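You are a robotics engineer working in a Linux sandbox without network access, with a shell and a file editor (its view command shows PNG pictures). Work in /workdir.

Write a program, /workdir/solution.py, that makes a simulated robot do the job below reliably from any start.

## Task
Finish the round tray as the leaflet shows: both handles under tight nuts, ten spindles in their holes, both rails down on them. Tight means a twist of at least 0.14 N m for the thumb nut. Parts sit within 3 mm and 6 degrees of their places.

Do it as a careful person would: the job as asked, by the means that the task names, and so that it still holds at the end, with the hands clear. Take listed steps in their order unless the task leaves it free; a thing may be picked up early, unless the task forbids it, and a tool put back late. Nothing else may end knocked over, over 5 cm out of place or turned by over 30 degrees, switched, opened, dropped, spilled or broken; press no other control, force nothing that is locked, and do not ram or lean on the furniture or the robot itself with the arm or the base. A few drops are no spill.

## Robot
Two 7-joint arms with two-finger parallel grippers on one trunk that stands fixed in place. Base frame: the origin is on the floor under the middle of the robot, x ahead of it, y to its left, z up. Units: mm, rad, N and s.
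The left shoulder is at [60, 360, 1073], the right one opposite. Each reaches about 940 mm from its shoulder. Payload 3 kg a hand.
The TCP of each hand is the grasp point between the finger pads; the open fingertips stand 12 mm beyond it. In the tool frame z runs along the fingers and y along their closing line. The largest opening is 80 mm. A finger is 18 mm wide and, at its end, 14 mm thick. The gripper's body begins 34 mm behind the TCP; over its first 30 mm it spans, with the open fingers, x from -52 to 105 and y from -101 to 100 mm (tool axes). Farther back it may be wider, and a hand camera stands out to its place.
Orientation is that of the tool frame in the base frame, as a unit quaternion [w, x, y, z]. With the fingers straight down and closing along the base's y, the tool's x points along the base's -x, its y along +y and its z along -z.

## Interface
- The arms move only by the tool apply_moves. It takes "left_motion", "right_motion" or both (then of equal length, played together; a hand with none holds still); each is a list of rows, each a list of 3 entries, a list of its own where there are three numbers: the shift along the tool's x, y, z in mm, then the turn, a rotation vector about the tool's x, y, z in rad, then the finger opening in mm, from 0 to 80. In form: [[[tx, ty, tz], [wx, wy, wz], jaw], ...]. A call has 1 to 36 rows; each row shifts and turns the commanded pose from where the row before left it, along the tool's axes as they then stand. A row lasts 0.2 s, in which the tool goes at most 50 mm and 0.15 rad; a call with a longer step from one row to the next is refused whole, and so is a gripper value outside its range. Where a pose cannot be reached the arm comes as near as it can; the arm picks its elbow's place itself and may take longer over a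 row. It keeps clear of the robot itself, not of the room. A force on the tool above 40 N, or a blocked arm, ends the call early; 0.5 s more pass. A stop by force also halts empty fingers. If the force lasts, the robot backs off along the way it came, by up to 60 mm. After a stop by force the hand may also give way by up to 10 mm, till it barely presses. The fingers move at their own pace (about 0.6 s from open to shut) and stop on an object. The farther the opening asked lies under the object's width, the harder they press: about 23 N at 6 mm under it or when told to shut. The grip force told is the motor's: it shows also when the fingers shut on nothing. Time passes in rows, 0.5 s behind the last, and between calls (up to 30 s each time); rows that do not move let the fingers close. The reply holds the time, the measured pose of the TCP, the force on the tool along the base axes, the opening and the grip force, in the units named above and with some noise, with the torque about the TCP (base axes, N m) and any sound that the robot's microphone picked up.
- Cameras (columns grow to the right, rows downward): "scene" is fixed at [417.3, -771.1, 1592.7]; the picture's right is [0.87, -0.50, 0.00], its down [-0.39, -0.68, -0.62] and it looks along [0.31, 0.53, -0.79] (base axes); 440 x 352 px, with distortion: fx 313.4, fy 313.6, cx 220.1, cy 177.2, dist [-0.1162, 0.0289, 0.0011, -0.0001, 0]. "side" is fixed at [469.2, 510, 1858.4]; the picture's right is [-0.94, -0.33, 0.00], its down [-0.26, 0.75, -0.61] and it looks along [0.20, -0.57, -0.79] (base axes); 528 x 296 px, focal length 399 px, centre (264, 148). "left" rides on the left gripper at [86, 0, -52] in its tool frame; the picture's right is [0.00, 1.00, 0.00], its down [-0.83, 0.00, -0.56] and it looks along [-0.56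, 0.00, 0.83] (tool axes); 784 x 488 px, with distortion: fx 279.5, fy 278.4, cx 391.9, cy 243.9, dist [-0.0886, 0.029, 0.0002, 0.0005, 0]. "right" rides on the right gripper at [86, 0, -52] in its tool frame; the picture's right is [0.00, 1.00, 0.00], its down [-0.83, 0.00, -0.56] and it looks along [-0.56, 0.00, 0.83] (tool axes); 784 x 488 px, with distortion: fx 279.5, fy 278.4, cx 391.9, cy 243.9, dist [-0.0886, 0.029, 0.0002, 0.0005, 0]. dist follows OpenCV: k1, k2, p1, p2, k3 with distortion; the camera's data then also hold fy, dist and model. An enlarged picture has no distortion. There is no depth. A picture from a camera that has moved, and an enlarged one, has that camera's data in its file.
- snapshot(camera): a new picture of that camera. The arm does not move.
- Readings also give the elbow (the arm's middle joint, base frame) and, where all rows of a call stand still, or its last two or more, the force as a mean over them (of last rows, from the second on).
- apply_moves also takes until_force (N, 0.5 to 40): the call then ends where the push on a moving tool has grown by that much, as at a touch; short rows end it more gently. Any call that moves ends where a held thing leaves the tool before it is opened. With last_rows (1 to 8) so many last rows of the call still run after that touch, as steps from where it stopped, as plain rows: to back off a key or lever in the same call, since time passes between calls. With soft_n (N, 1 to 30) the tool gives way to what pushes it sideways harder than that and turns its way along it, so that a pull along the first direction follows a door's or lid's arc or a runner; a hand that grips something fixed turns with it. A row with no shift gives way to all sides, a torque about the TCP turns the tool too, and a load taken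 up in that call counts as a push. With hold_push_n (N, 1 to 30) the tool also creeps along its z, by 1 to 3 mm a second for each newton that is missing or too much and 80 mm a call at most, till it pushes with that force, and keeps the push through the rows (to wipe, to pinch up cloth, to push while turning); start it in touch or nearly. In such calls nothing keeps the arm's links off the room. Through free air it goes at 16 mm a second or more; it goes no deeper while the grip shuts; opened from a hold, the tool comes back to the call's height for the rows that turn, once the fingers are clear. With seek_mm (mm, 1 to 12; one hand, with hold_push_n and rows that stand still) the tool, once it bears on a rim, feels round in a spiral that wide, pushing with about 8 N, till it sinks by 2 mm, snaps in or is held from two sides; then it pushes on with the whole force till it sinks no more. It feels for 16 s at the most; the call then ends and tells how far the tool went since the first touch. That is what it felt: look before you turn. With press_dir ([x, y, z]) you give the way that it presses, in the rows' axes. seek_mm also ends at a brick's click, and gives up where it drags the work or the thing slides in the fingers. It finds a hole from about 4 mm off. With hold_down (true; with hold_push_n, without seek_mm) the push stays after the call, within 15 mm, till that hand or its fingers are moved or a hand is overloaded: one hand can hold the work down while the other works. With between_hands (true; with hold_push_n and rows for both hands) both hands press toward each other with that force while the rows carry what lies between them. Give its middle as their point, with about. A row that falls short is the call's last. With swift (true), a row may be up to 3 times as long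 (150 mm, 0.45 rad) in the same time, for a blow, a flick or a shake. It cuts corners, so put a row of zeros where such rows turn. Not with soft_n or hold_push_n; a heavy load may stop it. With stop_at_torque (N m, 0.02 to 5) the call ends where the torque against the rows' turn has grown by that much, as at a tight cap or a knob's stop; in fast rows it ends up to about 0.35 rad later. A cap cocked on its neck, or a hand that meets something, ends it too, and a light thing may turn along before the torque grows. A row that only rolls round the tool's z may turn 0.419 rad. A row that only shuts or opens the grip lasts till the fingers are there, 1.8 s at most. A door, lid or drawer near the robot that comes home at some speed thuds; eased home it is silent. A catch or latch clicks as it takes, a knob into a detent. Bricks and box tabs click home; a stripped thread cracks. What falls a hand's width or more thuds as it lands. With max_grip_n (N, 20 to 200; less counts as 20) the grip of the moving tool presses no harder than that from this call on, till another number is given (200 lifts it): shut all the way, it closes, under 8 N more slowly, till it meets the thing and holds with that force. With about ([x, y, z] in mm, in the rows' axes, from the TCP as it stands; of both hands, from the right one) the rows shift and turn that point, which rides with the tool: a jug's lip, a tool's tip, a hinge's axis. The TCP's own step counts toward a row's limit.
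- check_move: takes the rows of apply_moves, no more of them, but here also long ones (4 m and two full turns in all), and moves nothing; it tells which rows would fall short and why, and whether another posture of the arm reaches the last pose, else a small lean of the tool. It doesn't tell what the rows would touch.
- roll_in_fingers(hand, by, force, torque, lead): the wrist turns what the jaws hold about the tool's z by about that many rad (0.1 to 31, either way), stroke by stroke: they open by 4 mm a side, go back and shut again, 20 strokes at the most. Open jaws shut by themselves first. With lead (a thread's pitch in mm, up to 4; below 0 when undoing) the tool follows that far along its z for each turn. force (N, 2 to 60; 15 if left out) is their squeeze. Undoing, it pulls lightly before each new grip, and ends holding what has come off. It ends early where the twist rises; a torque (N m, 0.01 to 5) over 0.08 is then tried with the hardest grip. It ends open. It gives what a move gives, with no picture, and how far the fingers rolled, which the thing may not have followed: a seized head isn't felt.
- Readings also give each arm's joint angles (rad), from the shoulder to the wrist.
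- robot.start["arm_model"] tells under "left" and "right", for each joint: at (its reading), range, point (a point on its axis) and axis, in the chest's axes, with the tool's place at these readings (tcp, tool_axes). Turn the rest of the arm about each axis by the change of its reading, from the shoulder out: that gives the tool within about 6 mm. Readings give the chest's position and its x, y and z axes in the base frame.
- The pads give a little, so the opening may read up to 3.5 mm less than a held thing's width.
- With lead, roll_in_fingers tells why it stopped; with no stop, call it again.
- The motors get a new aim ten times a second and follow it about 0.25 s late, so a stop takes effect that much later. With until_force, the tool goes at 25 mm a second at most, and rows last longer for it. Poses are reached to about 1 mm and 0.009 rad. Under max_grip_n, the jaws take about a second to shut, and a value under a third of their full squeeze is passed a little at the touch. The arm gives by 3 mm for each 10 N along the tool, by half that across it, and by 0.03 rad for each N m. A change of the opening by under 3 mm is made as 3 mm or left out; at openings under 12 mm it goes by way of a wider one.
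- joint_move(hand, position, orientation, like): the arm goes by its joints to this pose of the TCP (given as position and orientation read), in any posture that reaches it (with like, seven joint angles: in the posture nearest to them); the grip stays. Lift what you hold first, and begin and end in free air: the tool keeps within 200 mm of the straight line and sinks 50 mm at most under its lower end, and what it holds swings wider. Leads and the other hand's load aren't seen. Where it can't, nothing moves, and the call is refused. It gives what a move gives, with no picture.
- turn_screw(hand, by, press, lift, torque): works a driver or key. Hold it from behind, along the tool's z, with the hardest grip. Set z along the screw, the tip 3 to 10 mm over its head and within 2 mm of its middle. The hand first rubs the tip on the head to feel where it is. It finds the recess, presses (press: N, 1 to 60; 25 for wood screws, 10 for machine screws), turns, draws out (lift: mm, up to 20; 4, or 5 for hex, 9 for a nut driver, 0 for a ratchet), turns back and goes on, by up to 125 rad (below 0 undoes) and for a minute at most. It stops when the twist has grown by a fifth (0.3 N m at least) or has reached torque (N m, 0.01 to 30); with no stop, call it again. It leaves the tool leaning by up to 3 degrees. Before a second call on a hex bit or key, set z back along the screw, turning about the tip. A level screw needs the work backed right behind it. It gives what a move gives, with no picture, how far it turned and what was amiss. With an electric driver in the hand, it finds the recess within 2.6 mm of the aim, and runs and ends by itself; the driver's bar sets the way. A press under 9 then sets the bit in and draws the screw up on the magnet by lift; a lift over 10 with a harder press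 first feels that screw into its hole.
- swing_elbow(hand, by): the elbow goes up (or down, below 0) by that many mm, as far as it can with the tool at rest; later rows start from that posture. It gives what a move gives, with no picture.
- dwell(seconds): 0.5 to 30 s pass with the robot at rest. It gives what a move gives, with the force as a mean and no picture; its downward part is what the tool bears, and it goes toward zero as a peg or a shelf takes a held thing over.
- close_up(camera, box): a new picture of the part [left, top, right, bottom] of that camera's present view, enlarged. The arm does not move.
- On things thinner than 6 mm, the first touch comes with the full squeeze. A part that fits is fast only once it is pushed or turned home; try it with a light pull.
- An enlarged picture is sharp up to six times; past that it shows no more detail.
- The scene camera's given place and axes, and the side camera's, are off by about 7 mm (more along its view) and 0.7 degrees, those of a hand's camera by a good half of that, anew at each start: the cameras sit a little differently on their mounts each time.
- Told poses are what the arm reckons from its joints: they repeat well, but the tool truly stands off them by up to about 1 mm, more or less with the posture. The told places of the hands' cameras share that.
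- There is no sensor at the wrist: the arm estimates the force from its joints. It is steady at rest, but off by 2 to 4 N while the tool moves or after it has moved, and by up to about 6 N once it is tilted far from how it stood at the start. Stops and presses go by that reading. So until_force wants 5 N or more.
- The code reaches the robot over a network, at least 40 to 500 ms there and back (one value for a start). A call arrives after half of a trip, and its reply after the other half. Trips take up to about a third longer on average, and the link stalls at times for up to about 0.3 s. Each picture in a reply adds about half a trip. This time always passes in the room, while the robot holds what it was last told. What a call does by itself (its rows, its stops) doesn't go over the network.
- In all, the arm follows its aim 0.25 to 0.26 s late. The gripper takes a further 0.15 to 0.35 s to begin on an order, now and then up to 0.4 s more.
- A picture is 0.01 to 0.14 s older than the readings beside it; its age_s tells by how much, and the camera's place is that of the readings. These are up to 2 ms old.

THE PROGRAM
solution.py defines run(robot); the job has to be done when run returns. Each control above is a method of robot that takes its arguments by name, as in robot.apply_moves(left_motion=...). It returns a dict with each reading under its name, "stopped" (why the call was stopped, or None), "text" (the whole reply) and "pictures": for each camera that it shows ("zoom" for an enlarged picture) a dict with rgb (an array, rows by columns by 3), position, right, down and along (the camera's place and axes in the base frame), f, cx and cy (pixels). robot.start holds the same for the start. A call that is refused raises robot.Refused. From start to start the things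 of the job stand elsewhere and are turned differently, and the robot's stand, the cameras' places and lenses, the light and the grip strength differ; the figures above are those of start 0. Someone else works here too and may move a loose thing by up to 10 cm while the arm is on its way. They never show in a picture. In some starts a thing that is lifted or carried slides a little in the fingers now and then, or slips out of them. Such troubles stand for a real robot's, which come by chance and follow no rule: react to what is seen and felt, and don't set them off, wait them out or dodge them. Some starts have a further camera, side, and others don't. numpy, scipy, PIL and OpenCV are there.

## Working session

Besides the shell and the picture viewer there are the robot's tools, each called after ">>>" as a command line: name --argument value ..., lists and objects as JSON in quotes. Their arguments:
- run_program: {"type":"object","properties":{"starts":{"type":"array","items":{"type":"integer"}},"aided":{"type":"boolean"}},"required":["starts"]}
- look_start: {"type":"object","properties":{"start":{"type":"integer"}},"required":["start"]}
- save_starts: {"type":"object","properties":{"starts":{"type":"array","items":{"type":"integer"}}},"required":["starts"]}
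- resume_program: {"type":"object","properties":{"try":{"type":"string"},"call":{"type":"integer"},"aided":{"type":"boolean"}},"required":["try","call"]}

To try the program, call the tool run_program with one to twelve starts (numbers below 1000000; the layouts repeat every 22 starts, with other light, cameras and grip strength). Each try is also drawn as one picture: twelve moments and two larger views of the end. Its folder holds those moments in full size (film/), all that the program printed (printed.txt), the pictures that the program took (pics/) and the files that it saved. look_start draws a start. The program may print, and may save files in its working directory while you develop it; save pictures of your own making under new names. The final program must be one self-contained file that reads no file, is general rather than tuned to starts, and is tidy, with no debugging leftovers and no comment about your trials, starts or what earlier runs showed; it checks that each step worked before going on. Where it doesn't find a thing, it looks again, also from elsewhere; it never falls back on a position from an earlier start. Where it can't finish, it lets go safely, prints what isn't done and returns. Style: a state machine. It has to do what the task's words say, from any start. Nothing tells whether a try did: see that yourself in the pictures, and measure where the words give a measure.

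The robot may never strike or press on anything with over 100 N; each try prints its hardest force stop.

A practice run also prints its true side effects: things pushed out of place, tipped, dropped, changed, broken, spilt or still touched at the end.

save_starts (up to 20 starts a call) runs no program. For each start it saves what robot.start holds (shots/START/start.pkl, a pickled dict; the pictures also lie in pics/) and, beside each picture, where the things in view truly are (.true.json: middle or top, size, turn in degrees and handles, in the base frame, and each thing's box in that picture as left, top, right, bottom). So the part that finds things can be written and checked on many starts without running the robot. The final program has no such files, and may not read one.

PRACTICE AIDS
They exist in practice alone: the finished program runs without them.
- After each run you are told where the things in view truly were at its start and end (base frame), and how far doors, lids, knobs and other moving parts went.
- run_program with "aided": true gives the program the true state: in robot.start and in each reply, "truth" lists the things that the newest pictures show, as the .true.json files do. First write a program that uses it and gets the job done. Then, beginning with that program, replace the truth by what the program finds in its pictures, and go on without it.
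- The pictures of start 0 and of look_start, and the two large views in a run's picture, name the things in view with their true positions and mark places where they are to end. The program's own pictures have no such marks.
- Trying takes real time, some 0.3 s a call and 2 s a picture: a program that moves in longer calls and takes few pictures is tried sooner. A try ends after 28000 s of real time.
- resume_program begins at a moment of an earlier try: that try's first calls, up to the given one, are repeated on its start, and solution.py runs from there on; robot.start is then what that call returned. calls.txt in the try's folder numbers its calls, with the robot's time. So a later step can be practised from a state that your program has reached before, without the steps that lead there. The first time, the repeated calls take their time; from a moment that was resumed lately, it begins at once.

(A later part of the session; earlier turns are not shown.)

```bash
cd /workdir/dev; sed -n 1,400p src/5_job.py
```

```text
# ---------------------------------------------------------------- the job

class State(Enum):
    PARK_LEFT = auto()
    FIND_TRAY = auto()
    CALIBRATE = auto()
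    CHOOSE = auto()
    SEARCH = auto()
    SLIDE_TRAY = auto()
    PICK = auto()
    SLIDE_HOLDER = auto()
    LIFT = auto()
    SET_DOWN = auto()
    PLACE = auto()
    CHECK = auto()
    RUN_DOWN = auto()
    TIGHTEN = auto()
    INSPECT = auto()
    LEAVE = auto()


LOOKOUTS = [(620, -300), (560, 0), (560, -600), (420, -300)]
STATIONS = [(-70, 280), (-20, -300), (0, 0), (0, 150), (0, -150), (-60, -500), (-140, 400)]
SPOTS = [(0, 0, 0), (50, 0, 0), (0, 50, 0), (0, -50, 0), (-50, 0, 0), (-100, 0, 0)]
DETOURS = [(-110, -65, 0), (0, -65, 0)]
MOST_TRIES, MOST_STEPS = 10, 600
RAIL_GAP, STROKE = 1.0, 0.72
FALL = PITCH * STROKE / np.pi


class Job:
    """Each state is a method that does one step, checks it, and returns the next state."""

    def __init__(self, robot):
        self.robot, self.arm = robot, Arm(robot, 'right')
        self.mount = np.zeros(6)
        self.tray = self.home = None
        self.seats, self.loose = leaflet(), []
        self.rows = self.seats[6:12], self.seats[12:]
        self.holder = self.board = np.zeros((0, 3))
        self.seat = self.part = self.plan = self.hold = None
        self.leads, self.misses, self.searches = [], [], 0
        self.tray_slid, self.holder_slid = np.zeros(3), np.zeros(3)
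        self.shift = self.anchor = None
        self.slides = self.detour = self.inspections = 0

    def run(self):
        state, steps = State.PARK_LEFT, 0
        try:
            while state is not State.LEAVE and steps < MOST_STEPS:
                state, steps = getattr(self, state.name.lower())(), steps + 1
        except self.robot.Refused as refusal:
            print(f'The robot refused a call: {refusal}')
        self.leave()

    # ---- what is known

    @property
    def table(self):
        return self.tray[2, 3] - TRAY_HEIGHT

    def seated(self, but=None):
        return [Part(seat.kind, self.tray @ seat.place) for seat in self.seats if seat.filled and seat is not but]

    def loose_of(self, kind):
        return [part for part in self.loose if part.kind is kind]

    def racked(self):
        """The spindles that stand in their holder."""
        return [part for part in self.loose_of(SPINDLE)
                if abs(part.pose[2, 2]) > 0.99 and abs(part.at[2] - self.table - HOLDER - 17) < 4]

    def on_tray(self, part):
        return norm((part.pose - self.tray)[:2, 3]) < TRAY_RADIUS and part.at[2] > self.tray[2, 3] - 8

    def missing(self, kind):
        return sum(seat.kind is kind and not seat.filled for seat in self.seats) - len(self.loose_of(kind))

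    def tray_shape(self, rows, edge=()):
        """The tray with all that is seated on it. Its outline is that of the rows' holes and spindles, and the edge."""
        marks = [seat for row in rows for seat in row[:-1]]
        return Shape([(carry(seat.place, cloud), tone if seat in marks else None)
                      for seat in self.seats if seat.filled for cloud, tone in seat.kind.shape.solids],
                     [(HOLE + (*seat.place[:2, 3], 0), DARK) for seat in marks] + list(edge))

    def others(self, where):
        """The solids of the parts round the one at this pose."""
        return [cloud for part in self.loose + self.seated() if 8 < norm(part.at - where[:3, 3]) < 260
                for cloud in part.kind.shape.clouds(part.pose)]

    def hiders(self, where):
        """What may hide a part at this pose."""
        board = carry(self.tray, np.vstack([ring(TRAY_RADIUS, z, 64) for z in (0, -12)]))
        return self.others(where) + ([board] if norm((where - self.tray)[:2, 3]) > TRAY_RADIUS else [])

    def obstacles(self, but):
        """Points on the tops of the tray and the boards, and on all parts but one."""
        clouds = [carry(self.tray, ring(radius, 0, int(radius * 1.2))) for radius in np.arange(5, TRAY_RADIUS + 1, 5)]
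        clouds += [self.holder, self.board]
        for part in self.loose + self.seated():
            clouds += part.kind.held.clouds(part.pose) if norm(part.at - but.at) > 8 else []
        points = np.vstack(clouds)
        return points[np.unique((points / 2.5).round(), axis=0, return_index=True)[1]]

    # ---- looking

    def look(self):
        return View(self.robot.snapshot(camera='right')['pictures']['right'], self.mount, self.arm.width)

    def look_closer(self, view, point, half):
        """An enlarged picture of so many mm round a point, from where the view was taken."""
        size = np.array(view.rgb.shape[1::-1])
        reach = np.clip(half * view.focal[0] / view.depth(point), 42, size[1] / 2 - 1) * size / size[1]
        middle = np.clip(view.project(point), reach, size - reach)
        box = [int(edge) for edge in (*(middle - reach), *(middle + reach))]
        return View(self.robot.close_up(camera='right', box=box)['pictures']['zoom'], self.mount, self.arm.width)

    def look_round(self, point, half=None):
        """Four views from over a point, or from as near to it as the arm reaches; enlarged, if half is given."""
        way = point[:2] - SHOULDER[:2]
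        spot = [*(SHOULDER[:2] + way * np.clip(norm(way), 480, 770) / norm(way)), self.tray[2, 3] + 190]
        yaws = bearing(spot) + np.pi / 2 * np.arange(-1, 3)
        views = []
        for yaw in yaws if yaw_and_lean(self.arm.aim)[0] < yaws.mean() else yaws[::-1]:
            self.travel(tool_at(spot, yaw), jaw=80 if self.hold is None else None)
            view = self.look()
            views.append(view if half is None else self.look_closer(view, point, half))
        return views

    def in_hand(self, view):
        return [] if self.hold is None else self.part.kind.held.clouds(view.tool @ self.hold)

    def seek_tray(self, views, middle, levels):
        """The tray's pose, roughly, from its pale rim and the dark of its holes and of what is seated on it."""
        cuts = Cuts(views, white, middle, 420, 4)
        rims = np.array([np.mean([ramp(cuts.mean_at([inner]) - cuts.mean_at([outer]), 0.02, 0.1)
                                  for inner, outer in zip(ring(155, z, 60), ring(165, z, 60))], axis=0)
                         for z in levels])
        level, *spot = np.unravel_index(rims.argmax(), rims.shape)
        if rims.max() < 0.55:
            return None
        marks = [(*hole, 0) for hole in HOLES] + [cloud.mean(0) for cloud, _ in self.tray_shape(()).solids]
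        turns = [flat(*cuts.grid[tuple(spot)], levels[level], yaw) for yaw in every(1, 180) - np.pi / 2]
        places = np.array([carry(frame, marks) for frame in turns])
        spots = [cv2.GaussianBlur(dark(view.rgb).astype(np.float32), (0, 0), 4) for view in views]
        return turns[sum(sample(image, view.project(places)).sum(1) for image, view in zip(spots, views)).argmax()]

    def follow_tray(self, views, reach=3.0, rows=None):
        """Fits the tray where it was last seen. Tells whether it is still there."""
        hiders = self.in_hand(views[0]) + [cloud for part in self.loose for cloud in part.kind.shape.clouds(part.pose)]
        guess = flat(*self.tray[:2, 3], self.home[2, 3], heading(self.tray))
        found, whole = fit(views, self.tray_shape(rows or self.rows, TRAY_EDGE), guess,
                           (reach, reach, 1.2, 0, 0, reach / 150), reach, hiders)
        _, marks = fit(views, self.tray_shape(rows or self.rows), found, np.zeros(6), 1.0, hiders)
        there = whole > 0.7 and marks > 0.55
        if there:
            self.tray = found
        return there

    def best_turn(self, views, tray):
        """The holes of a row are evenly spaced, so that a fit may be out by some holes. This sets it right."""
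        shape = self.tray_shape(self.rows)
        return max((tray @ flat(0, 0, 0, angle) for angle in sorted(ROW, key=abs)),
                   key=lambda where: fit(views, shape, where, np.zeros(6), 1.0)[1])

    def follow_hole(self, view):
        """Sets the tray's place by the hole that is to be filled, since the spindles round it may lean."""
        hole = self.tray @ flat(*self.seat.place[:2, 3], 0)
        found, share = fit([view], Shape(rims=[(HOLE, DARK)]), hole, (1.5, 1.5, 0, 0, 0, 0), 2.0,
                           self.in_hand(view) + self.others(hole))
        if share > 0.8:
            self.tray = flat(*(found - hole)[:3, 3]) @ self.tray

    def refind_tray(self):
        """Seeks the tray round its last place. One row has to do where the other has been upset."""
        last = self.tray
        for aside in ((0, 0, 0), (-90, 0, 0), (0, 120, 0), (0, -120, 0)):
            views = self.look_round(last[:3, 3] + aside)
            guesses = self.seek_tray(views, last[:3, 3], [last[2, 3]]), last
            for rows, self.tray in product((self.rows, self.rows[:1], self.rows[1:]), guesses):
                if self.tray is not None and self.follow_tray(views, 7.0, rows):
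                    self.tray = self.best_turn(views, self.tray)
                    if self.follow_tray(views, 3.0, rows):
                        return True
        return False

    def refit(self, views, kind, guess, spread=(3, 3, 0.7, 0, 0, 0.05), doubt=1.0):
        """The best fit of a part near a guess, after its share."""
        hiders, best = self.hiders(guess), (0.0, guess)
        for reach in (4.0, 2.0, 7.0):
            found, share = fit(views, kind.shape, guess, spread, reach, hiders)
            best = (share, found) if share > best[0] else best
            if not kind.sure - doubt < best[0] < kind.sure + 0.12:
                break
        return best

    def follow_part(self, views, part, doubt=0.2):
        """Fits a part where it was last seen. Tells whether it is still there."""
        share, found = self.refit(views, part.kind, part.pose)
        if share > part.kind.sure - doubt:
            part.pose = found
        return share > part.kind.sure - doubt

    def follow_hold(self, views):
        """Fits the held part, which may have slid or pivoted between the fingers."""
        tool, kind = views[0].tool, self.part.kind
        guess, hiders = tool @ self.hold, self.others(tool @ self.hold)
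        about = flat(*tool[:3, 3], yaw_and_lean(tool)[0])
        forth, down, roll, pitch = kind.wobble
        starts = [(0, 0, tilt, (forth, 0.6, down, roll, pitch, 0.008), 2.5) for tilt in (0, 0.13, -0.13, 0.26, -0.26)]
        starts += [(ahead, drop, 0, (3, 1, 3, 2 * roll, 0.12, 0.04), 4.0)
                   for ahead in (0, 5, -5) for drop in (0, 3, 6, 10, 14, 18, -5)]
        best, share = guess, 0.0
        for ahead, drop, tilt, spread, reach in starts:
            start = about @ nudge([ahead, 0, -drop, 0, tilt, 0]) @ inv(about) @ guess
            found, other = fit(views, kind.held, start, spread, reach, hiders, about)
            if other > share + 0.05:
                best, share = found, other
            if share > kind.sure + 0.14:
                break
        if share > kind.sure - 0.15:
            self.hold = inv(tool) @ best
        return share > kind.sure - 0.15

    def look_at_hold(self):
        views = [self.look()]
        if self.part.kind in (NUT, SPINDLE):
            views.append(self.look_closer(views[0], carry(views[0].tool, (0, 0, 12)), 30))
        return views

    def sits(self, views, seat):
        """Whether the views show a part in the seat."""
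        goal = self.tray @ seat.place
        share, found = self.refit(views, seat.kind, goal, (1, 1, 2, 0.04, 0.04, 0.01))
        miss = offset(goal, found)
        return bool(share > seat.kind.sure - 0.15 and norm(miss[:3]) < 2.4 and norm(miss[3:5]) < 0.09)

    def review(self, views):
        """Notes which spindles and rails are in their seats. A rail over an empty seat has to come off again."""
        for row in self.rows:
            for seat in row[:-1]:
                seat.filled = seat.done = self.sits(views, seat)
            row[-1].filled = row[-1].done = all(seat.filled for seat in row) and self.sits(views, row[-1])

    def is_new(self, kind, where, apart):
        return all(norm(part.at - where[:3, 3]) > apart for part in self.loose + self.seated() if part.kind is kind)

    def find(self, views, kind, middle):
        """Looks for missing parts of a kind that stand as they were laid out, but not where the tool has missed."""
        cuts = Cuts(views, kind.tint, middle, 300, 2.5)
        rest, turns, levels = kind.rest
        matches = [match for level in levels
                   for match in cuts.matches(kind.stencils(rest, turns, [self.table + level]), 0.48, kind.apart)]
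        for guess, _ in sorted(matches, key=lambda match: -match[1])[:40]:
            missed = any(norm((miss - guess)[:2, 3]) < kind.apart for miss in self.misses)
            buried = norm((guess - self.tray)[:2, 3]) < TRAY_RADIUS and kind.bottom(guess) < self.tray[2, 3] - 15
            if self.missing(kind) > 0 and self.is_new(kind, guess, kind.apart) and not (missed or buried):
                share, found = self.refit(views, kind, guess, doubt=0.2)
                if share > kind.sure and self.is_new(kind, found, kind.apart / 2):
                    self.loose.append(Part(kind, found))

    def fit_fallen(self, views, kind, guess):
        """The best fit of a part that may lie any way near a guess, after its share."""
        middle, hiders, fits = kind.middle(guess), self.hiders(guess), []
        if kind is NUT:
            rests = [flat(0, 0, 0, yaw) @ rest for rest, turns, _ in kind.tumbles for yaw in turns]
            starts, sway = [flat(*middle - kind.middle(rest)) @ rest for rest in rests], 0.0
        else:
            starts, sway = [swung(guess, way, middle) for way in [(0, 0, 0), *ring(0.35, 0, 4)]], 0.3
        for start in starts:
            rough, _ = fit(views, kind.shape, start, (5, 5, 6, sway, sway, 0.15), 7.0, hiders, flat(*middle))
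            found, share = fit(views, kind.shape, rough, (3, 3, 3, sway / 3, sway / 3, 0.1), 3.0, hiders, flat(*middle))
            # Only its height tells whether a nut stands on its foot or on its head.
            afloat = abs(kind.bottom(found) - self.table - np.array(LEVELS)).min() if kind is NUT else 0
            fits.append((share - 0.025 * min(afloat, 3.5) - 0.001 * len(fits), share, found))
        _, share, found = max(fits, key=lambda result: result[0])
        if kind in (NUT, SPINDLE):
            found = flat(*found[:3, 3], np.arctan2(found[1, 2], found[0, 2])) @ tipped(0, tilt(found), 0)
        return share, found

    def find_fallen(self, views, kind, middle):
        """Looks for missing parts of a kind that lie anyhow, and looks closely at the likeliest places."""
        known = [cloud for part in self.loose + self.seated() for cloud in part.kind.shape.clouds(part.pose)]
        cuts = Cuts(views, kind.tint, middle, 300, 2.5, known)
        matches = [match for rest, turns, levels in kind.tumbles for match in islice(
            cuts.matches(kind.stencils(rest, turns, self.table + np.array(levels)), 0.25, kind.apart), 12)]
        guesses = [guess for guess, _ in sorted(matches, key=lambda match: -match[1]) if self.is_new(kind, guess, 12)]
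        fits = [self.fit_fallen(views, kind, guess) for guess in guesses[:10]]
        fits = [(share, found) for share, found in fits
                if share > kind.sure - 0.2 and cuts.shows(carry(found, kind.within)) > 0.45]
        examined = []
        for _, guess in sorted(fits, key=lambda result: -result[0]):
            point = kind.middle(guess)
            if self.missing(kind) > 0 and len(examined) < 4 and all(norm(point - at) > kind.apart for at in examined):
                examined.append(point)
                reach = norm(np.vstack(kind.held.clouds(guess)) - point, axis=1).max() + 12
                share, found = self.fit_fallen(self.look_round(point, reach), kind, guess)
                if share > kind.sure - (0.2 if kind in (NUT, SPINDLE) else 0.05) and self.is_new(kind, found, 12):
                    self.loose.append(Part(kind, found))

    def find_cocked(self, views, seat):
        """Looks for a part that hangs askew on its seat."""
        kind, goal = seat.kind, self.tray @ seat.place
        corners = np.vstack(kind.shape.clouds(goal))
        foot = flat(*goal[:2, 3], corners[:, 2].min())
        tilt = min(10 / norm(corners[:, :2] - goal[:2, 3], axis=1).max(), 0.3)
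        tilts = [(0, 0, 0), *ring(tilt, 0, 8)]
        guesses = [foot @ pose(turn(way), (0, 0, kind.entry * lift)) @ inv(foot) @ goal
                   for way in tilts for lift in (0.2, 0.7)]
        fits = [fit(views, kind.shape, guess, (2, 2, 3, tilt / 2, tilt / 2, 0.02), 4.0, self.hiders(goal))
                for guess in guesses]
        found, share = max(fits, key=lambda result: result[1])
        if share > kind.sure:
            self.loose.append(Part(kind, found))

    # ---- moving

    def cruising(self, tool, top):
        """The pose, raised till the hand and what it holds pass over the height top."""
        held = [] if self.hold is None else self.part.kind.held.clouds(tool @ self.hold)
        bottom = min([lowest(tool, self.arm.jaw)] + [cloud[:, 2].min() for cloud in held])
        return raised(tool, max(top + 18 - bottom, 0))

    def travel(self, goal, jaw=None):
        """Goes up, and then over the goal. A part is carried no higher than its way needs."""
        top = self.tray[2, 3] + 76
        if self.hold is not None:
            way = np.linspace(self.arm.aim[:2, 3], goal[:2, 3], 20)
            points = self.obstacles(self.part)
            top = points[norm(points[:, None, :2] - way, axis=2).min(1) < 135, 2].max(initial=top - 76 + STUD_HEIGHT)
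        over = self.cruising(self.arm.aim, top)
        if over[2, 3] > self.arm.aim[2, 3] + 3 and not self.arm.move(over, step=18):
            return False
        path = [self.cruising(tool, top) for tool in between(over, self.cruising(goal, top), 30)]
        return self.arm.move(*path, jaw=jaw, rest=3)

    def lower(self, goal, step=5.0, rest=2):
        return self.arm.move(goal, step=step, rest=rest, until_force=10)

    def holding(self):
        return abs(self.arm.width - self.plan.grip.width) < 3.0

    def take_hold(self):
        """Looks twice on the way down to the chosen part, and shuts the fingers on it. Tells whether they hold it."""
        part, grip, arm = self.part, self.plan.grip, self.arm
        if (self.travel(part.pose @ grip.tool, jaw=grip.jaw) and self.follow_part([self.look()], part)
                and self.lower(backed(part.pose @ grip.tool, 30)) and self.follow_part([self.look()], part)
                and self.lower(backed(part.pose @ grip.tool, 20), rest=0)
                and self.lower(part.pose @ grip.tool, step=4)):
            arm.set_jaw(0)
            if self.holding():
                self.hold = nudge(offset(arm.tool, part.pose @ grip.tool) * (1, 0, 1, 0, 1, 0)) @ inv(grip.tool)
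                return True
            arm.set_jaw(grip.jaw)
        self.misses.append(part.pose @ grip.tool)
        return False

    def let_go(self):
        self.arm.move(self.arm.tool, rest=1)
        self.arm.set_jaw(min(max(self.plan.grip.jaw, self.arm.width + 8), 80))
        self.hold = None

    def put_back(self):
        """Sets the held part down where it was taken."""
        goal = self.part.pose @ inv(self.hold)
        self.travel(goal)
        self.arm.move(goal, step=3, until_force=7)
        self.let_go()

    def lose(self, where):
        """Gives up the chosen part and has it looked for again. A rail may also have upset its spindles."""
        if self.hold is not None:
            self.let_go()
        self.loose = [part for part in self.loose if part is not self.part]
        if self.part.kind is RAIL and norm((where - self.tray[:3, 3])[:2]) > 50:
            self.leads.append(self.tray[:3, 3])
        self.leads.append(where)
        return State.SEARCH

    def draw(self, slack):
        """Draws what is held along the table, and backs off to take the load off it. Returns the way gone."""
        start = self.arm.tool[:3, 3]
        self.arm.move(flat(*self.shift) @ self.arm.aim, step=3, rest=2, until_force=22)
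        self.arm.move(flat(*-slack * self.shift / norm(self.shift)) @ self.arm.tool, rest=1)
        return (self.arm.tool[:3, 3] - start) * (1, 1, 0)

    def planner(self, part):
        push = 0.0 if self.shift is None else max(self.shift[0], 0)
        return Planner(part, self.obstacles(part), self.table, self.misses, push)

    def adopt(self, part, plan):
        """Makes a plan the current one, if it can be carried out."""
        if plan.grip is not None:
            self.part, self.plan, part.pose, self.seat = part, plan, plan.start, plan.seat or self.seat
        return plan.grip is not None

    # ---- the states

    def park_left(self):
        left = Arm(self.robot, 'left')
```

```bash
cd /workdir/dev; sed -n 400,800p src/5_job.py
```

```text
        left = Arm(self.robot, 'left')
        left.move(pose(left.tool[:3, :3], SHOULDER * (1, -1, 1) + (340, 60, -20)))
        return State.FIND_TRAY

    def find_tray(self):
        height = SHOULDER[2] - 20
        for x, y in LOOKOUTS:
            views = []
            for aside in (-130, 130):
                self.arm.move(tool_at((x, y + aside, height), 0), rest=2)
                views.append(self.look())
            self.tray = self.seek_tray(views, (x + 130, y), height - np.arange(150, 420, 8))
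            if self.tray is not None:
                return State.CALIBRATE
        return State.LEAVE

    def calibrate(self):
        """Finds how the camera sits on the hand, from upright and leaning views of the tray."""
        views = self.look_round(self.tray[:3, 3])
        for spot, lean in (((-40, -40, 140), (0, -0.35)), ((-20, 0, 140), (0.4, 0)), ((-40, 40, 140), (0, 0.35))):
            self.arm.move(tool_at(self.tray[:3, 3] + spot, np.pi, lean), rest=3)
            views.append(self.look())
        rough = self.seek_tray(views[:4], self.tray[:3, 3], self.tray[2, 3] + np.arange(-24, 25, 4))
        found, share = self.tray if rough is None else rough, 0.0
        for reach in (12, 6, 2):
            found, share = fit(views, self.tray_shape(self.rows, TRAY_EDGE), found, (6, 6, 6, 0, 0, 0.04), reach,
                               play=(4, 4, 4, 0.01, 0.01, 0.01))
            found = self.best_turn(views, found)
        if share < 0.8:
            self.searches += 1
            return State.FIND_TRAY if self.searches < MOST_TRIES else State.LEAVE
        self.mount, self.tray, self.home, self.searches = views[0].mount, found, found, 0
        self.leads = [self.home[:3, 3] + (*station, 0) for station in STATIONS[:2]]
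        return State.SEARCH

    def search(self):
        """Looks round each lead, and finds the parts there anew."""
        while self.leads:
            views = self.look_round(self.leads.pop(0))
            middle = views[0].tool[:3, 3]
            aside = norm((middle - self.tray[:3, 3])[:2])
            if aside < 400 and not self.follow_tray(views) and not self.refind_tray():
                return State.LEAVE
            self.loose = [part for part in self.loose
                          if norm((part.at - middle)[:2]) > 240 or self.follow_part(views, part, 0.05)]
            if aside < 60 and self.seat is not None:
                self.review(views)
            for seat in self.seats if aside < 200 and self.seat is not None else ():
                if seat.kind is RAIL and not seat.filled and self.missing(RAIL) > 0:
                    self.find_cocked(views, seat)
            for kind in KINDS:
                if self.missing(kind) > 0 and (kind is not NUT or self.seat is None):
                    self.find(views, kind, middle)
            for kind in KINDS[::-1] if self.seat is not None else ():
                if self.missing(kind) > 0:
                    self.find_fallen(views, kind, middle)
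        self.note_boards()
        return State.CHOOSE

    def note_boards(self):
        """The outlines of the spindles' holder and of the other board follow from the parts laid out on them."""
        spindles, nuts = ([part.at for part in parts] for parts in (self.racked(), self.loose_of(NUT)))
        if len(spindles) > 7 and not len(self.holder):
            self.holder = np.vstack([board_under(spindles, (25, 30), self.table + HOLDER),
                                     board_under(spindles + nuts, (30, 35), self.table + BOARD)])
        others = self.loose_of(RAIL) + self.loose_of(HANDLE)
        if len(others) > 2 and not len(self.board):
            points = np.vstack([cloud for part in others for cloud in part.kind.shape.clouds(part.pose)])
            self.board = board_under(points, (30, 13), self.table + BOARD)

    def choose(self):
        """Decides on the next step."""
        seat = self.seat = next((seat for seat in self.seats if not seat.done), None) or self.seat
        if self.leads:
            return State.SEARCH
        self.shift = self.tray_shift()
        if self.shift is not None:
            return State.SLIDE_TRAY
        if seat.done:
            return State.INSPECT
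        if seat.tries >= MOST_TRIES:
            return State.LEAVE
        if seat.filled:
            return State.RUN_DOWN
        if any(self.adopt(part, plan) for part, plan in self.plans(seat)):
            seat.tries += 1
            return State.PICK
        if self.searches >= len(STATIONS):
            if self.detour == len(DETOURS) or not all(seat.done for seat in self.seats[:4]):
                return State.LEAVE
            # What is missing or cannot be taken may lie under the tray.
            self.detour, self.searches = self.detour + 1, 0
            return State.CHOOSE
        self.leads.append(self.home[:3, 3] + (*STATIONS[self.searches], 0))
        self.searches += 1
        return State.SEARCH

    def plans(self, seat):
        """Parts and plans that lead toward filling a seat, best first.

        What else lies on the tray is cleared away. A part that blocks the seat comes next, then one that has fallen.
        If that cannot be seated as it lies, it is set down on the tray, from where it can."""
        kind, racked = seat.kind, self.racked() if seat.kind is SPINDLE else []
        for part in self.loose:
            if part.kind is not kind and self.on_tray(part) and len(self.board):
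                yield part, self.planner(part).staging(self.board.mean(0) + np.array(SPOTS[:5]) * 1.3)
        parts = [part for part in self.loose_of(kind) if part not in racked]
        blocking = [part for part in parts if norm((part.pose - self.tray @ seat.place)[:2, 3]) < 20]
        parts.sort(key=lambda part: (abs(part.pose[2, 2]) > 0.99, norm((part.at - SHOULDER)[:2])))
        for part in blocking or parts:
            planner = self.planner(part)
            yield part, planner.seating(kind.grips, self.tray, [seat])
            if kind is SPINDLE:
                for row in self.rows:
                    yield part, planner.seating(kind.rescues, self.tray, [hole for hole in row[:-1] if not hole.filled])
            yield part, planner.staging(carry(self.tray, SPOTS[::-1] if kind in (HANDLE, NUT) else SPOTS))
        for part, self.shift in self.from_holder(racked) if racked and not blocking else ():
            yield part, self.planner(part).seating(kind.grips, self.tray, [seat])

    def from_holder(self, racked):
        """The spindles of the holder, best first, each with the way that the holder is to be drawn by it.

        The holder is drawn within reach by the first of its spindles and pushed back by the last, both near its
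        middle."""
        if self.anchor is None:
            self.anchor = np.mean([part.at for part in racked], axis=0) - (35, 0, 0)
        racked.sort(key=lambda part: norm(part.at - self.anchor))
        shift = self.holder_shift(racked)
        farthest = sorted(racked[1:], key=lambda part: -norm((part.at - SHOULDER)[:2]))
        drawing = [] if shift is None else [(part, shift) for part in racked]
        return drawing + [(part, None) for part in farthest + racked[:1]]

    def holder_shift(self, racked):
        spare = min(SHOULDER[0] + np.sqrt(max(845 ** 2 - (part.at[1] - SHOULDER[1]) ** 2, 0)) - part.at[0]
                    for part in racked)
        if len(racked) == 1 and self.holder_slid[0] < -20:
            return np.array([min(-self.holder_slid[0], spare), -self.holder_slid[1], 0]) if spare > 5 else None
        way = min(12 - spare, self.anchor[0] - SHOULDER[0] - 560)
        return np.array([-way, 0, 0]) if spare < -8 and way > 12 else None

    def tray_shift(self):
        """The far seats are out of reach till the tray is drawn nearer; afterwards it goes back."""
        if self.slides >= 14 or not all(seat.done for seat in self.seats[:4]):
            return None
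        if self.detour:
            way = DETOURS[self.detour - 1] - self.tray_slid
            return way if norm(way) > 20 else None
        if all(seat.done for seat in self.seats if seat.place[0, 3] > 0):
            return -self.tray_slid if norm(self.tray_slid) > 20 else None
        excess = max(norm((carry(self.tray, (*hole, 0)) - SHOULDER)[:2]) for hole in HOLES) - 780
        return np.array([-excess - 16, 0, 0]) if excess > 0 else None

    def slide_tray(self):
        """Draws the tray by the handle whose pull turns it the straighter."""
        self.slides += 1
        handles = [part for part in self.seated() if part.kind is HANDLE]
        turning = np.sign(self.shift[0]) * (heading(self.tray) - heading(self.home) + 0.01)
        handles.sort(key=lambda part: -turning * part.at[1])
        before = self.tray[:3, 3]
        held = any(self.adopt(handle, self.planner(handle).holding()) for handle in handles) and self.take_hold()
        if held:
            self.tray = flat(*self.draw(1)) @ self.tray
            self.let_go()
            self.arm.move(raised(self.arm.aim, 30), step=8)
        if not self.refind_tray():
            return State.LEAVE
        if held:
            self.tray_slid += (self.tray[:3, 3] - before) * (1, 1, 0)
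        self.leads += [part.at for part in self.loose if norm((part.at - before)[:2]) < TRAY_RADIUS + 20][:1]
        return State.CHOOSE

    def pick(self):
        if self.seat.kind is NUT:
            self.seat.place[2, 3], self.seat.bias = NUT_SET_ON, None
        if not self.take_hold():
            return self.lose(self.part.at)
        return State.LIFT if self.shift is None else State.SLIDE_HOLDER

    def slide_holder(self):
        """Draws the holder by the spindle in hand, which is then lifted out of it."""
        way = self.draw(3.5)
        self.holder, self.holder_slid, self.anchor = self.holder + way, self.holder_slid + way, self.anchor + way
        for part in self.racked():
            part.pose = flat(*way) @ part.pose
        if len(self.racked()) > 1:
            self.leads.append(self.anchor + (35, 0, 0))
        return State.LIFT

    def lift(self):
        """Lifts the part, after drawing it out from under the tray's rim if it lies there."""
        self.loose.remove(self.part)
        points = np.vstack(self.part.kind.held.clouds(self.part.pose)) - self.tray[:3, 3]
        covered = TRAY_RADIUS + 8 - norm(points[points[:, 2] < -15, :2], axis=1).min(initial=np.inf)
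        if covered > 0:
            outward = points.mean(0) * (1, 1, 0)
            self.arm.move(flat(*covered * outward / norm(outward) + 2 * UP) @ self.arm.aim, step=3, until_force=10)
        if not (self.arm.move(raised(self.arm.aim, 15), step=3) and self.holding()):
            return self.lose(self.part.at)
        return State.SET_DOWN if self.plan.seat is None else State.PLACE

    def set_down(self):
        """Sets the held part down on a free spot, from where it is taken anew."""
        goal, cleared = self.plan.goal @ inv(self.hold), self.on_tray(self.part)
        if not (self.travel(goal) and self.holding()):
            return self.lose(self.arm.tool[:3, 3])
        if self.lower(raised(goal, 5)):
            self.arm.move(raised(goal, -3), step=0.5, until_force=5)
        self.let_go()
        self.arm.move(backed(self.arm.aim, 25), step=5)
        self.leads += [self.plan.goal[:3, 3]] + ([self.tray[:3, 3]] if cleared and self.part.kind is RAIL else [])
        self.detour = self.searches = 0
        return State.CHOOSE

    def seat_pose(self, height=0.0):
        """Where the tool is when the held part stands so high over its seat."""
        return raised(self.tray @ self.seat.place @ self.plan.goal @ inv(self.hold), height)

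    def place(self):
        """Brings the held part over its seat, sets it in and lets go."""
        for attempt in range(4):
            if not (self.travel(self.seat_pose()) and self.holding()):
                break
            views = self.look_at_hold()
            self.follow_hold(views)
            if not self.follow_tray(views[:1], 4.0):
                if not self.refind_tray():
                    return State.LEAVE
            elif self.insert(confirmed=attempt > 0):
                self.let_go()
                return State.CHECK
            if not self.holding():
                break
        if self.holding():
            self.put_back()
        return self.lose(self.arm.tool[:3, 3])

    def insert(self, confirmed):
        """Aims anew and lowers the part, a little aside if it has caught before. Tells whether it is down.

        It must be felt to bear on its seat, as a spindle that falls the last millimetre may bounce out. Only a rail is
        let go just over its seat: pressed, it can make the spindles spring away."""
        arm, kind = self.arm, self.seat.kind
        for aside in ((0, 0), (0, 0), (1.2, 0), (-1.2, 0), (0, 1), (0, -1)):
            if not (self.lower(self.seat_pose(kind.entry + 12), rest=3) and self.holding()):
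                return False
            views = self.look_at_hold()
            # From low down little may show of the tray; then a second look from above has to do.
            if not (self.follow_hold(views) and (self.follow_tray(views[:1], 2.0) or confirmed)):
                return False
            if kind is SPINDLE:
                self.follow_hole(views[0])
            beside = flat(*carry(flat(0, 0, 0, yaw_and_lean(arm.aim)[0]), (*aside, 0)))
            free = (self.lower(beside @ self.seat_pose(kind.entry + 3), step=4)
                    and arm.move(beside @ self.seat_pose(2), step=1.2, until_force=5 if kind is RAIL else 7))
            if free and kind is RAIL:
                arm.move(beside @ self.seat_pose(RAIL_GAP), step=0.6, rest=1, until_force=5)
            elif free:
                arm.move(raised(arm.aim, -7), step=0.4, until_force=5)
            touching = bool(arm.stopped) or kind is RAIL
            if not (self.holding() and self.follow_hold(self.look_at_hold())):
                return False
            left = (arm.tool - self.seat_pose())[2, 3]
            if left < 2.2 and touching:
                return True
            arm.move(raised(arm.tool, kind.entry + 3 - left), step=2)
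            if kind is NUT and abs(left - kind.entry) < 3:
                # How high it has caught tells better than its size how far it is from the camera.
                sight = self.hold[:3, 3] - CAMERA[:3, 3]
                self.hold = flat(*sight * (left - kind.entry) / sight[2]) @ self.hold
        return False

    def check(self):
        seat = self.seat
        self.arm.move(raised(self.arm.aim, 20), step=5)
        self.arm.move(raised(self.arm.aim, 25), step=15, rest=3)
        seat.filled = True
        views = [self.look()]
        if not (self.follow_tray(views) and self.sits(views, seat)):
            seat.filled = self.refind_tray() and self.sits(self.look_round(self.tray[:3, 3]), seat)
        if not seat.filled:
            return self.lose(self.tray[:3, 3])
        if seat in self.rows[1] and not self.rows[0][-1].done:
            # A spindle that could only be raised in a hole of the later row goes on from there.
            seat.filled = False
            self.loose.append(Part(SPINDLE, self.tray @ seat.place))
        seat.done, seat.tries, self.searches, self.detour = seat.filled and seat.kind is not NUT, 0, 0, 0
        return State.CHOOSE

    def over_nut(self, height, roll):
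        return tool_at(carry(self.tray, (*self.seat.place[:2, 3], height)), heading(self.tray) + roll)

    def measure_nut(self):
        """Looks at the nut from over it, and notes how high it stands. Tells whether it was seen."""
        seat, arm = self.seat, self.arm
        over = self.over_nut(62, STROKE)
        if norm((arm.tool - over)[:2, 3]) > 10:
            self.travel(over, jaw=NUT_JAW)
        elif arm.tool[2, 3] < over[2, 3] - 20:
            arm.move(raised(arm.aim, 22), step=8)
        if not arm.move(over, step=10, jaw=NUT_JAW, rest=3, until_force=10):
            return False
        views = [self.look()]
        if not self.follow_tray(views):
            return False
        views.append(self.look_closer(views[0], carry(self.tray @ seat.place, (0, 0, 10)), 25))
        share, found = self.refit(views, NUT, self.tray @ seat.place, (0.3, 0.3, 4, 0, 0, 0))
        if share < NUT.sure - 0.13:
            return False
        height = found[2, 3] - self.tray[2, 3]
        seat.bias = height - NUT_SET_ON if seat.bias is None else seat.bias
        seat.place[2, 3] = height - seat.bias
        return True

    def straddle_nut(self):
        """Sets the open fingers round the nut, at the start of a stroke. Tells whether the tray is as expected."""
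        goal = self.over_nut(max(self.seat.place[2, 3] + 17, 21), STROKE)
        return self.arm.move(goal, step=5, jaw=27, rest=2, until_force=10) and self.follow_tray([self.look()])

    def run_down(self):
        """Spins the nut till it is nearly home, in strokes short enough to miss the handle's bow."""
        seat = self.seat
        seat.tries += 1
        if not self.measure_nut():
            if not self.refind_tray():
                return State.LEAVE
            seat.filled = self.sits(self.look_round(self.tray[:3, 3]), seat)
            return State.CHOOSE
        strokes = int((seat.place[2, 3] - NUT_DOWN - 0.45) / FALL)
        if strokes < 3:
            return State.TIGHTEN
        roll = np.array([0, 0, 0, 0, 0, STROKE / 2])
        stroke, jaws = [0 * roll, *[roll] * 4, 0 * roll, *[-roll] * 4], [0] * 5 + [27] * 5
        for count in map(len, np.array_split(range(strokes), -(-strokes // 3))):
            if not (self.straddle_nut() and self.arm.play(stroke * count, jaws * count)):
                break
            seat.place[2, 3] -= count * FALL
        return State.CHOOSE

    def tighten(self):
        """Turns the nut home till its twist is felt, and then on with a firm grip."""
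        seat, arm = self.seat, self.arm
        for _ in range(7):
            if not self.straddle_nut():
                return State.CHOOSE
            arm.read(self.robot.roll_in_fingers(hand='right', by=2 * STROKE, lead=PITCH, torque=NUT_TWIST))
            arm.jaw, seat.place[2, 3] = NUT_JAW, max(seat.place[2, 3] - FALL, NUT_DOWN)
            if 'torque' in (arm.stopped or ''):
                break
        wrung = self.wring() and self.wring()
        seat.done = wrung and self.measure_nut() and bool(seat.place[2, 3] < NUT_DOWN + 0.8)
        return State.CHOOSE

    def wring(self):
        """Turns the nut in short steps till the fingers slide over it or the tray begins to turn along."""
        arm = self.arm
        held = self.straddle_nut() and arm.set_jaw(0, max_grip_n=30) and abs(arm.width - NUT_WIDTH) < 2
        before = heading(self.tray)
        for _ in range(4 if held else 0):
            if not (arm.play([np.array([0, 0, 0, 0, 0, 0.22])], [0]) and self.follow_tray([self.look()], 4.0)
                    and abs(heading(self.tray) - before) < 0.04):
                break
        arm.set_jaw(NUT_JAW, max_grip_n=200)
        return bool(held)

    def inspect(self):
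        """Looks at the finished tray from all sides, and takes up again whatever is not in its seat."""
        self.inspections += 1
        views = self.look_round(self.tray[:3, 3])
        if not self.follow_tray(views) and self.refind_tray():
            views = self.look_round(self.tray[:3, 3])
        self.review(views)
        if all(seat.done for seat in self.seats) or self.inspections > 2:
            for seat in self.seats[:6]:
                seat.done = self.sits(views, seat)
            return State.LEAVE
        self.leads.append(self.tray[:3, 3])
        return State.CHOOSE

    def leave(self):
        """Sets down what is still held, takes the hand clear and tells what is left to do."""
        if self.hold is not None:
            self.put_back()
        if self.tray is not None:
            self.travel(tool_at(SHOULDER + (440, 0, -50), 0))
        undone = [seat.name for seat in self.seats if not seat.done]
        print('Not done: ' + ', '.join(undone) + '.' if undone else 'The tray is finished.')


def run(robot):
    Job(robot).run()
```

```bash
cat /tmp/f70.py; echo ------; cat /tmp/rl.py; echo ------; cat /tmp/pads3.py; echo ------; cat /workdir/dev/off.py; echo -----; cat /workdir/dev/debug.py; cat /workdir/dev/build.py
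```

```text
src=open('/tmp/rl.py').read(); exec(src[:src.index('def work')])
J,P=calibrated('053_start70'); cs=sorted(P)
print(cs[:20])
for grp in (cs[9:13],cs[13:17]):
    v=[pic(P,c,J.mount,80) for c in grp]
    J.find(v,RAIL,v[0].tool[:3,3])
    for p in J.loose: print(p.kind.name,p.at,np.degrees(heading(p.pose)),J.refit(v,RAIL,p.pose)[0])
------
import os; os.environ['OMP_NUM_THREADS']=os.environ['OPENBLAS_NUM_THREADS']='1'
exec(open('/workdir/dev/off.py').read())
def pic(P,c,mount,w):
    p=json.load(open(P[c][:-4]+'.json')); p['rgb']=cv2.imread(P[c])[:,:,::-1]; return View(p,mount,w)
def tool_of(P,c):
    p=json.load(open(P[c][:-4]+'.json')); p['rgb']=np.zeros((2,2,3)); return View(p,np.zeros(6),80).tool
def calibrated(run):
    P=run_pics(run)
    class Rb: start=pickle.load(open('/workdir/shots/1/start.pkl','rb'))
    J=Job(Rb); cs=sorted(P); v=[pic(P,c,np.zeros(6),80) for c in cs[:9]]
    J.tray=J.seek_tray(v[:2],(750,-300),1053-np.arange(150,420,8)); views=v[2:]
    found=J.seek_tray(views[:4],J.tray[:3,3],J.tray[2,3]+np.arange(-24,25,4))
    for reach in (12,6,2):
        found,share=fit(views,J.tray_shape(J.rows,TRAY_EDGE),found,(6,6,6,0,0,0.04),reach,play=(4,4,4,0.01,0.01,0.01)); found=J.best_turn(views,found)
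    J.mount,J.tray,J.home=views[0].mount,found,found
    return J,P
def work(run):
    J,P=calibrated(run); cs=[c for c in sorted(P) if 'zoom' not in P[c]]; T={c:tool_of(P,c) for c in cs}; out=[]
    for i,c in enumerate(cs[2:-1],2):
        z=[T[k][2,3] for k in cs[i-1:i+2]]
        if 805<z[1]<814 and 18<z[0]-z[1]<26 and 40<z[2]-z[1]<50:
            far=T[c][0,3]>740; seat=J.seats[11 if far else 17]
            for s in J.seats: s.filled=J.seats.index(s)<J.seats.index(seat)
            J.seat=seat; J.part=Part(RAIL,np.eye(4)); best=None
            v0,v1,v2=pic(P,cs[i-1],J.mount,20),pic(P,c,J.mount,20),pic(P,cs[i+1],J.mount,32)
            for g in RAIL_GRIPS:
                if tilt(g.tool)<np.pi-0.01: continue
                J.hold=inv(g.tool); tr=v1.tool@J.hold@inv(seat.place); tr=flat(*tr[:2,3],J.home[2,3],heading(tr))
                if abs(heading(tr)-heading(J.home))<0.4:
                    sh=fit([v0],J.tray_shape(J.rows,TRAY_EDGE),tr,(4,4,1,0,0,.03),4,J.in_hand(v0))
                    s2=fit([v0],J.tray_shape(J.rows),sh[0],np.zeros(6),1,J.in_hand(v0))[1]+fit([v0],RAIL.held,v0.tool@J.hold,(1,1,1,.01,.03,.01),2.5)[1]
                    if best is None or sh[1]+s2>best[0]: best=sh[1]+s2,sh[0],J.hold
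            _,J.tray,J.hold=best
            J.follow_hold([v0]); J.follow_tray([v0],2.); J.follow_hold([v1]); a=six(inv(J.tray@seat.place)@v1.tool@J.hold); t0=J.tray
            J.follow_tray([v1],2.); b=six(inv(J.tray@seat.place)@v1.tool@J.hold); held=v1.tool@J.hold
            J.hold=None; seat.filled=True; J.follow_tray([v2]); sh,R=J.refit([v2],RAIL,J.tray@seat.place,(1,1,2,.04,.04,.01))
            out.append(f"{run[4:]} {c} {'far ' if far else 'near'} rel {a} tray2 {b[:3]} landed {sh:.2f} {six(inv(J.tray@seat.place)@R)}")
    return out
if __name__=='__main__':
    from multiprocessing import Pool
    with Pool(2) as p:
        for o in p.map(work,sorted(os.path.basename(d) for d in glob.glob(f'/workdir/runs/{sys.argv[1]}_*'))): print('\n'.join(o))
------
src=open('/tmp/rl.py').read(); exec(src[:src.index('def work')])
from copy import copy
D={o[0]:o for o in pickle.load(open('/tmp/pads.pkl','rb'))}
PAD=np.array([(8.4,49.7,9.8),(6.4,39.7,11.2),(-4.6,40,11.5),(-8.1,39.7,9.7),(-8.1,39.6,-5.9),(-8.1,48,-6.1),(8.9,49.4,-4.9)])
PADS=Shape([(PAD*(1,s,1),DARK) for s in (1,-1)])
class Rb: start=pickle.load(open('/workdir/shots/1/start.pkl','rb'))
def work(run):
    P=run_pics(run); cs=sorted(P)[2:9]; J=Job(Rb); out=[]; ret={}
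    for n in (7,4):
        views=[pic(P,c,D[run][1],80) for c in cs[:n]]; found=D[run][2]
        m=copy(views[0]); m.rgb=np.median([x.rgb for x in views],axis=0).astype(np.float32); m.fingers=[]
        tr=[]
        for it in range(4):
            m.remount(views[0].mount); _,sh=fit([m],PADS,m.tool,np.zeros(6),5 if it==0 else 2,play=(3,3,3,0,0,0))
            for v in views: v.remount(m.mount)
            found,share=fit(views,J.tray_shape(J.rows,TRAY_EDGE),found,(3,3,3,0,0,.01),3,play=(0,0,0,.01,.01,.01)); tr.append(np.degrees(views[0].mount[3]-D[run][1][3]))
        d=views[0].mount-D[run][1]; ret[n]=views[0].mount,found
        out.append(f"n{n} {sh:.2f} {share:.2f} {d[:3]} {np.degrees(d[3:])} z {found[2,3]:.1f} {np.array(tr)}")
    print(run[4:],'%.1f'%D[run][2][2,3],' | '.join(out),flush=True)
    return run,ret
from multiprocessing import Pool
with Pool(2) as p: pickle.dump(dict(p.map(work,list(D))),open('/tmp/pads3.pkl','wb'))
------
import pickle,time,glob,sys
for f in ('1_geometry','2_vision','3_parts'): exec(open(f'/workdir/dev/src/{f}.py').read())
np.set_printoptions(precision=2,suppress=True,linewidth=220)
def load(s):
    log,tr=pickle.load(open(f'/workdir/runs/022_start{s}/views.pkl','rb'))
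    return [View(l[1],np.zeros(6),l[3]) for l in log],tr
def six(T): o=offset(np.eye(4),T); return np.r_[o[:3],np.degrees(o[3:])]
def draw(view,items,up=1):
    img=cv2.resize(view.rgb[:,:,::-1].astype(np.uint8),None,fx=up,fy=up,interpolation=cv2.INTER_CUBIC)
    for shape,where in items:
        p,n,t=outline(view,shape,where)
        for u,v in (view.project(carry(where,p))+.5)*up-.5: cv2.circle(img,(int(u*16),int(v*16)),14,(0,255,0),-1,cv2.LINE_AA,4)
    return img
for f in ('4_arm','5_job'): exec(open(f'/workdir/dev/src/{f}.py').read())
import json,re,os
_d=open('/workdir/dev/debug.py').read(); exec(_d[_d.index('def _pack'):_d.index('_ff = Job')])
def run_pics(run):
    """call number -> picture file"""
    calls=[int(l.split()[0]) for l in open(f'/workdir/runs/{run}/calls.txt') if re.search('snapshot|close_up',l)]
    files=sorted((f for f in glob.glob(f'/workdir/runs/{run}/pics/*.png') if not os.path.basename(f).startswith('000')),key=lambda f:int(os.path.basename(f).split('_')[0]))
    return dict(zip(calls[len(calls)-len(files):],files))
def width_at(run,call):
    w=80
    for l in open(f'/workdir/runs/{run}/debug.txt'):
        m=re.match(r'\s+#(\d+) .* w ([\d.]+)',l)
        if m and int(m[1])<call: w=float(m[2])
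    return w
def job_at(run,call):
    st=pickle.load(open(f'/workdir/runs/{run}/states.pkl','rb')); k=max(c for c in st if c<=call)
    class Rb: start=pickle.load(open('/workdir/shots/1/start.pkl','rb'))
    J=Job(Rb); _unpack(J,st[k][1]); return J
def view_at(run,call,J):
    f=run_pics(run)[call]; p=json.load(open(f[:-4]+'.json')); p['rgb']=cv2.imread(f)[:,:,::-1]
    return View(p,J.mount,width_at(run,call))
-----


# ======== dev only
import pickle, time, traceback, sys
np.set_printoptions(precision=2, suppress=True, linewidth=250)
_log = open('debug.txt', 'w'); _n = dict(calls=0, clock=0, pics=0, truth=None, t0=time.process_time())
def say(*a): print(*a, file=_log, flush=True)
def six(T): o = offset(np.eye(4), T); return np.r_[o[:3], np.degrees(o[3:])]
class Spy:
    def __init__(s, r): s._r = r; s.start = r.start; s.Refused = r.Refused
    def __getattr__(s, name):
        f = getattr(s._r, name)
        def call(**kw):
            rep = f(**kw); _n['calls'] += 1
            if 'clock' in rep: _n['clock'] = rep['clock']
            if rep.get('truth'): _n['truth'] = rep['truth']
            if name in ('snapshot', 'close_up'): say(f"  #{_n['calls']} {name}")
            elif 'right_position' in rep:
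                w, x, y, z = rep['right_orientation']; T = pose(Rotation.from_quat([x, y, z, w]).as_matrix(), rep['right_position']); yaw, lean = yaw_and_lean(T)
                extra = [l for l in rep['text'].split('\n') if l and not l.startswith(('left_', 'right_', 'chest', 'clock', 'right joints', 'left joints', 'stopped in'))]
                say(f"  #{_n['calls']} t{rep['clock']:.0f} {name[:5]} n{len(kw.get('right_motion', []))}", T[:3, 3].round(1), 'y%.2f' % yaw, lean, 'f', np.array(rep['right_ft_force']), 'w', rep['right_width'], ('g%.0f' % rep['right_grip_force']) if rep['right_grip_force'] > 5 else '', ('STOP ' + rep['stopped'][:150]) if rep['stopped'] else '', extra or '')
            return rep
        return call
_fit = fit
def fit(views, shape, guess, spread, reach=3.0, hiders=(), about=None, play=None):
    T, sh = _fit(views, shape, guess, spread, reach, hiders, about, play)
    name = next((k.name + ('-held' if about is not None else '') for k in KINDS if shape is k.shape or shape is k.held), 'tray')
    if name == 'tray' and not np.any(spread): say(f'       marks {sh:.2f}')
    elif sys._getframe(2).f_code.co_name != 'find' and sys._getframe(1).f_code.co_name not in ('fit_fallen', '<listcomp>', 'find_cocked') and sys._getframe(3).f_code.co_name != 'review':
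        say(f'     fit {name} v{len(views)} r{reach} {sh:.2f}', T[:3, 3].round(1), 'd', np.r_[(T - guess)[:3, 3], np.degrees(Rotation.from_matrix(T[:3, :3] @ guess[:3, :3].T).as_rotvec())].round(1))
    return T, sh
def _pack(job):
    def enc(v):
        if isinstance(v, Part): return ('P', v.kind.name, v.pose, job.loose.index(v) if v in job.loose else -1)
        if isinstance(v, Plan): return ('L', v.cost, vars(v.grip), v.start, None if v.seat is None else job.seats.index(v.seat), v.goal)
        if isinstance(v, Seat): return ('S', job.seats.index(v))
        return v
    d = {k: enc(v) for k, v in vars(job).items() if k not in ('robot', 'arm', 'seats', 'loose', 'rows')}
    return d, [{k: v for k, v in vars(s).items() if k != 'kind'} for s in job.seats], [{**vars(p), 'kind': p.kind.name} for p in job.loose], job.arm.jaw
def _unpack(job, packed):
    d, seats, loose, jaw = packed; K = {k.name: k for k in KINDS}
    for s, v in zip(job.seats, seats): vars(s).update(v)
    job.loose = [Part(**{**p, 'kind': K[p['kind']]}) for p in loose]; job.arm.jaw = jaw
    for k, v in d.items():
        if isinstance(v, tuple) and v and isinstance(v[0], str) and v[0] == 'L': v = Plan(v[1], Grip(**v[2]), v[3], None if v[4] is None else job.seats[v[4]], v[5])
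        elif isinstance(v, tuple) and v and isinstance(v[0], str): v = job.seats[v[1]] if v[0] == 'S' else job.loose[v[3]] if v[3] >= 0 else Part(K[v[1]], v[2])
        setattr(job, k, v)
_ff = Job.fit_fallen if 'Spy' in globals() else None
def _fit_fallen(self, views, kind, guess):
    sh, T = _ff(self, views, kind, guess)
    if sh > kind.sure - 0.2: say(f"     fallen {kind.name} {'zoom' if views[0].focal[0] > 290 else 'wide'} {sh:.2f}", kind.middle(T).round(1), 'tilt %.0f' % np.degrees(tilt(T)))
    return sh, T
if _ff: Job.fit_fallen = _fit_fallen
RESUME = None
STOP_AFTER = None
def HOOK(job, state): return state
def run(robot):
    job = Job(Spy(robot)); state = State.PARK_LEFT; states = {}
    if RESUME:
        name, packed, _n['calls'] = pickle.loads(RESUME); _unpack(job, packed); state = State[name]
    try:
        while state is not None:
            state = HOOK(job, state)
            if state is None: break
            states[_n['calls']] = (state.name, pickle.loads(pickle.dumps(_pack(job))), _n['calls']); pickle.dump(states, open('states.pkl', 'wb'))
            say(f"== {state.name} call {_n['calls']} t{_n['clock']:.0f} cpu{time.process_time() - _n['t0']:.0f}", job.seat.name if job.seat else '', f'try{job.seat.tries}' if job.seat else '')
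            new = getattr(job, state.name.lower())()
            if state is State.LEAVE: break
            if state is State.SEARCH: say('   loose', ' '.join(f"{p.kind.name[0]}({p.at[0]:.0f},{p.at[1]:.0f},{p.at[2]:.0f}{'' if abs(p.pose[2,2])>.99 else ' t%.0f' % np.degrees(tilt(p.pose))})" for p in job.loose))
            if state is State.CHOOSE and new is State.PICK:
                P = job.plan; a = P.start @ P.grip.tool; b = (P.goal if P.seat is None else job.tray @ P.seat.place @ P.goal) @ P.grip.tool
                say('   plan', job.part.kind.name, 'cost %.1f w%.0f' % (P.cost, P.grip.width), a[:3, 3].round(), 'y%.2f' % yaw_and_lean(a)[0], yaw_and_lean(a)[1], '->', P.seat.name if P.seat else 'stage t%.0f' % np.degrees(tilt(P.goal)), b[:3, 3].round(), 'y%.2f' % yaw_and_lean(b)[0], yaw_and_lean(b)[1])
            state = new
    except Exception:
        say(traceback.format_exc()); print(traceback.format_exc()[-600:])
"""python3 dev/build.py final | dev [run_folder call] [extra.py]"""
import sys,glob,pickle
src=''.join(open(f).read() for f in sorted(glob.glob('/workdir/dev/src/*.py')))
if sys.argv[1]=='dev':
    src+=open('/workdir/dev/debug.py').read(); a=sys.argv[2:]
    if a and not a[0].endswith('.py'):
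        st=pickle.load(open(f'/workdir/runs/{a[0]}/states.pkl','rb'))[int(a[1])]; src+='RESUME = %r\n'%pickle.dumps(st); a=a[2:]; print('resume in',st[0])
    if a: src+=open(a[0]).read()
open('/workdir/solution.py','w').write(src); compile(src,'solution.py','exec')
```

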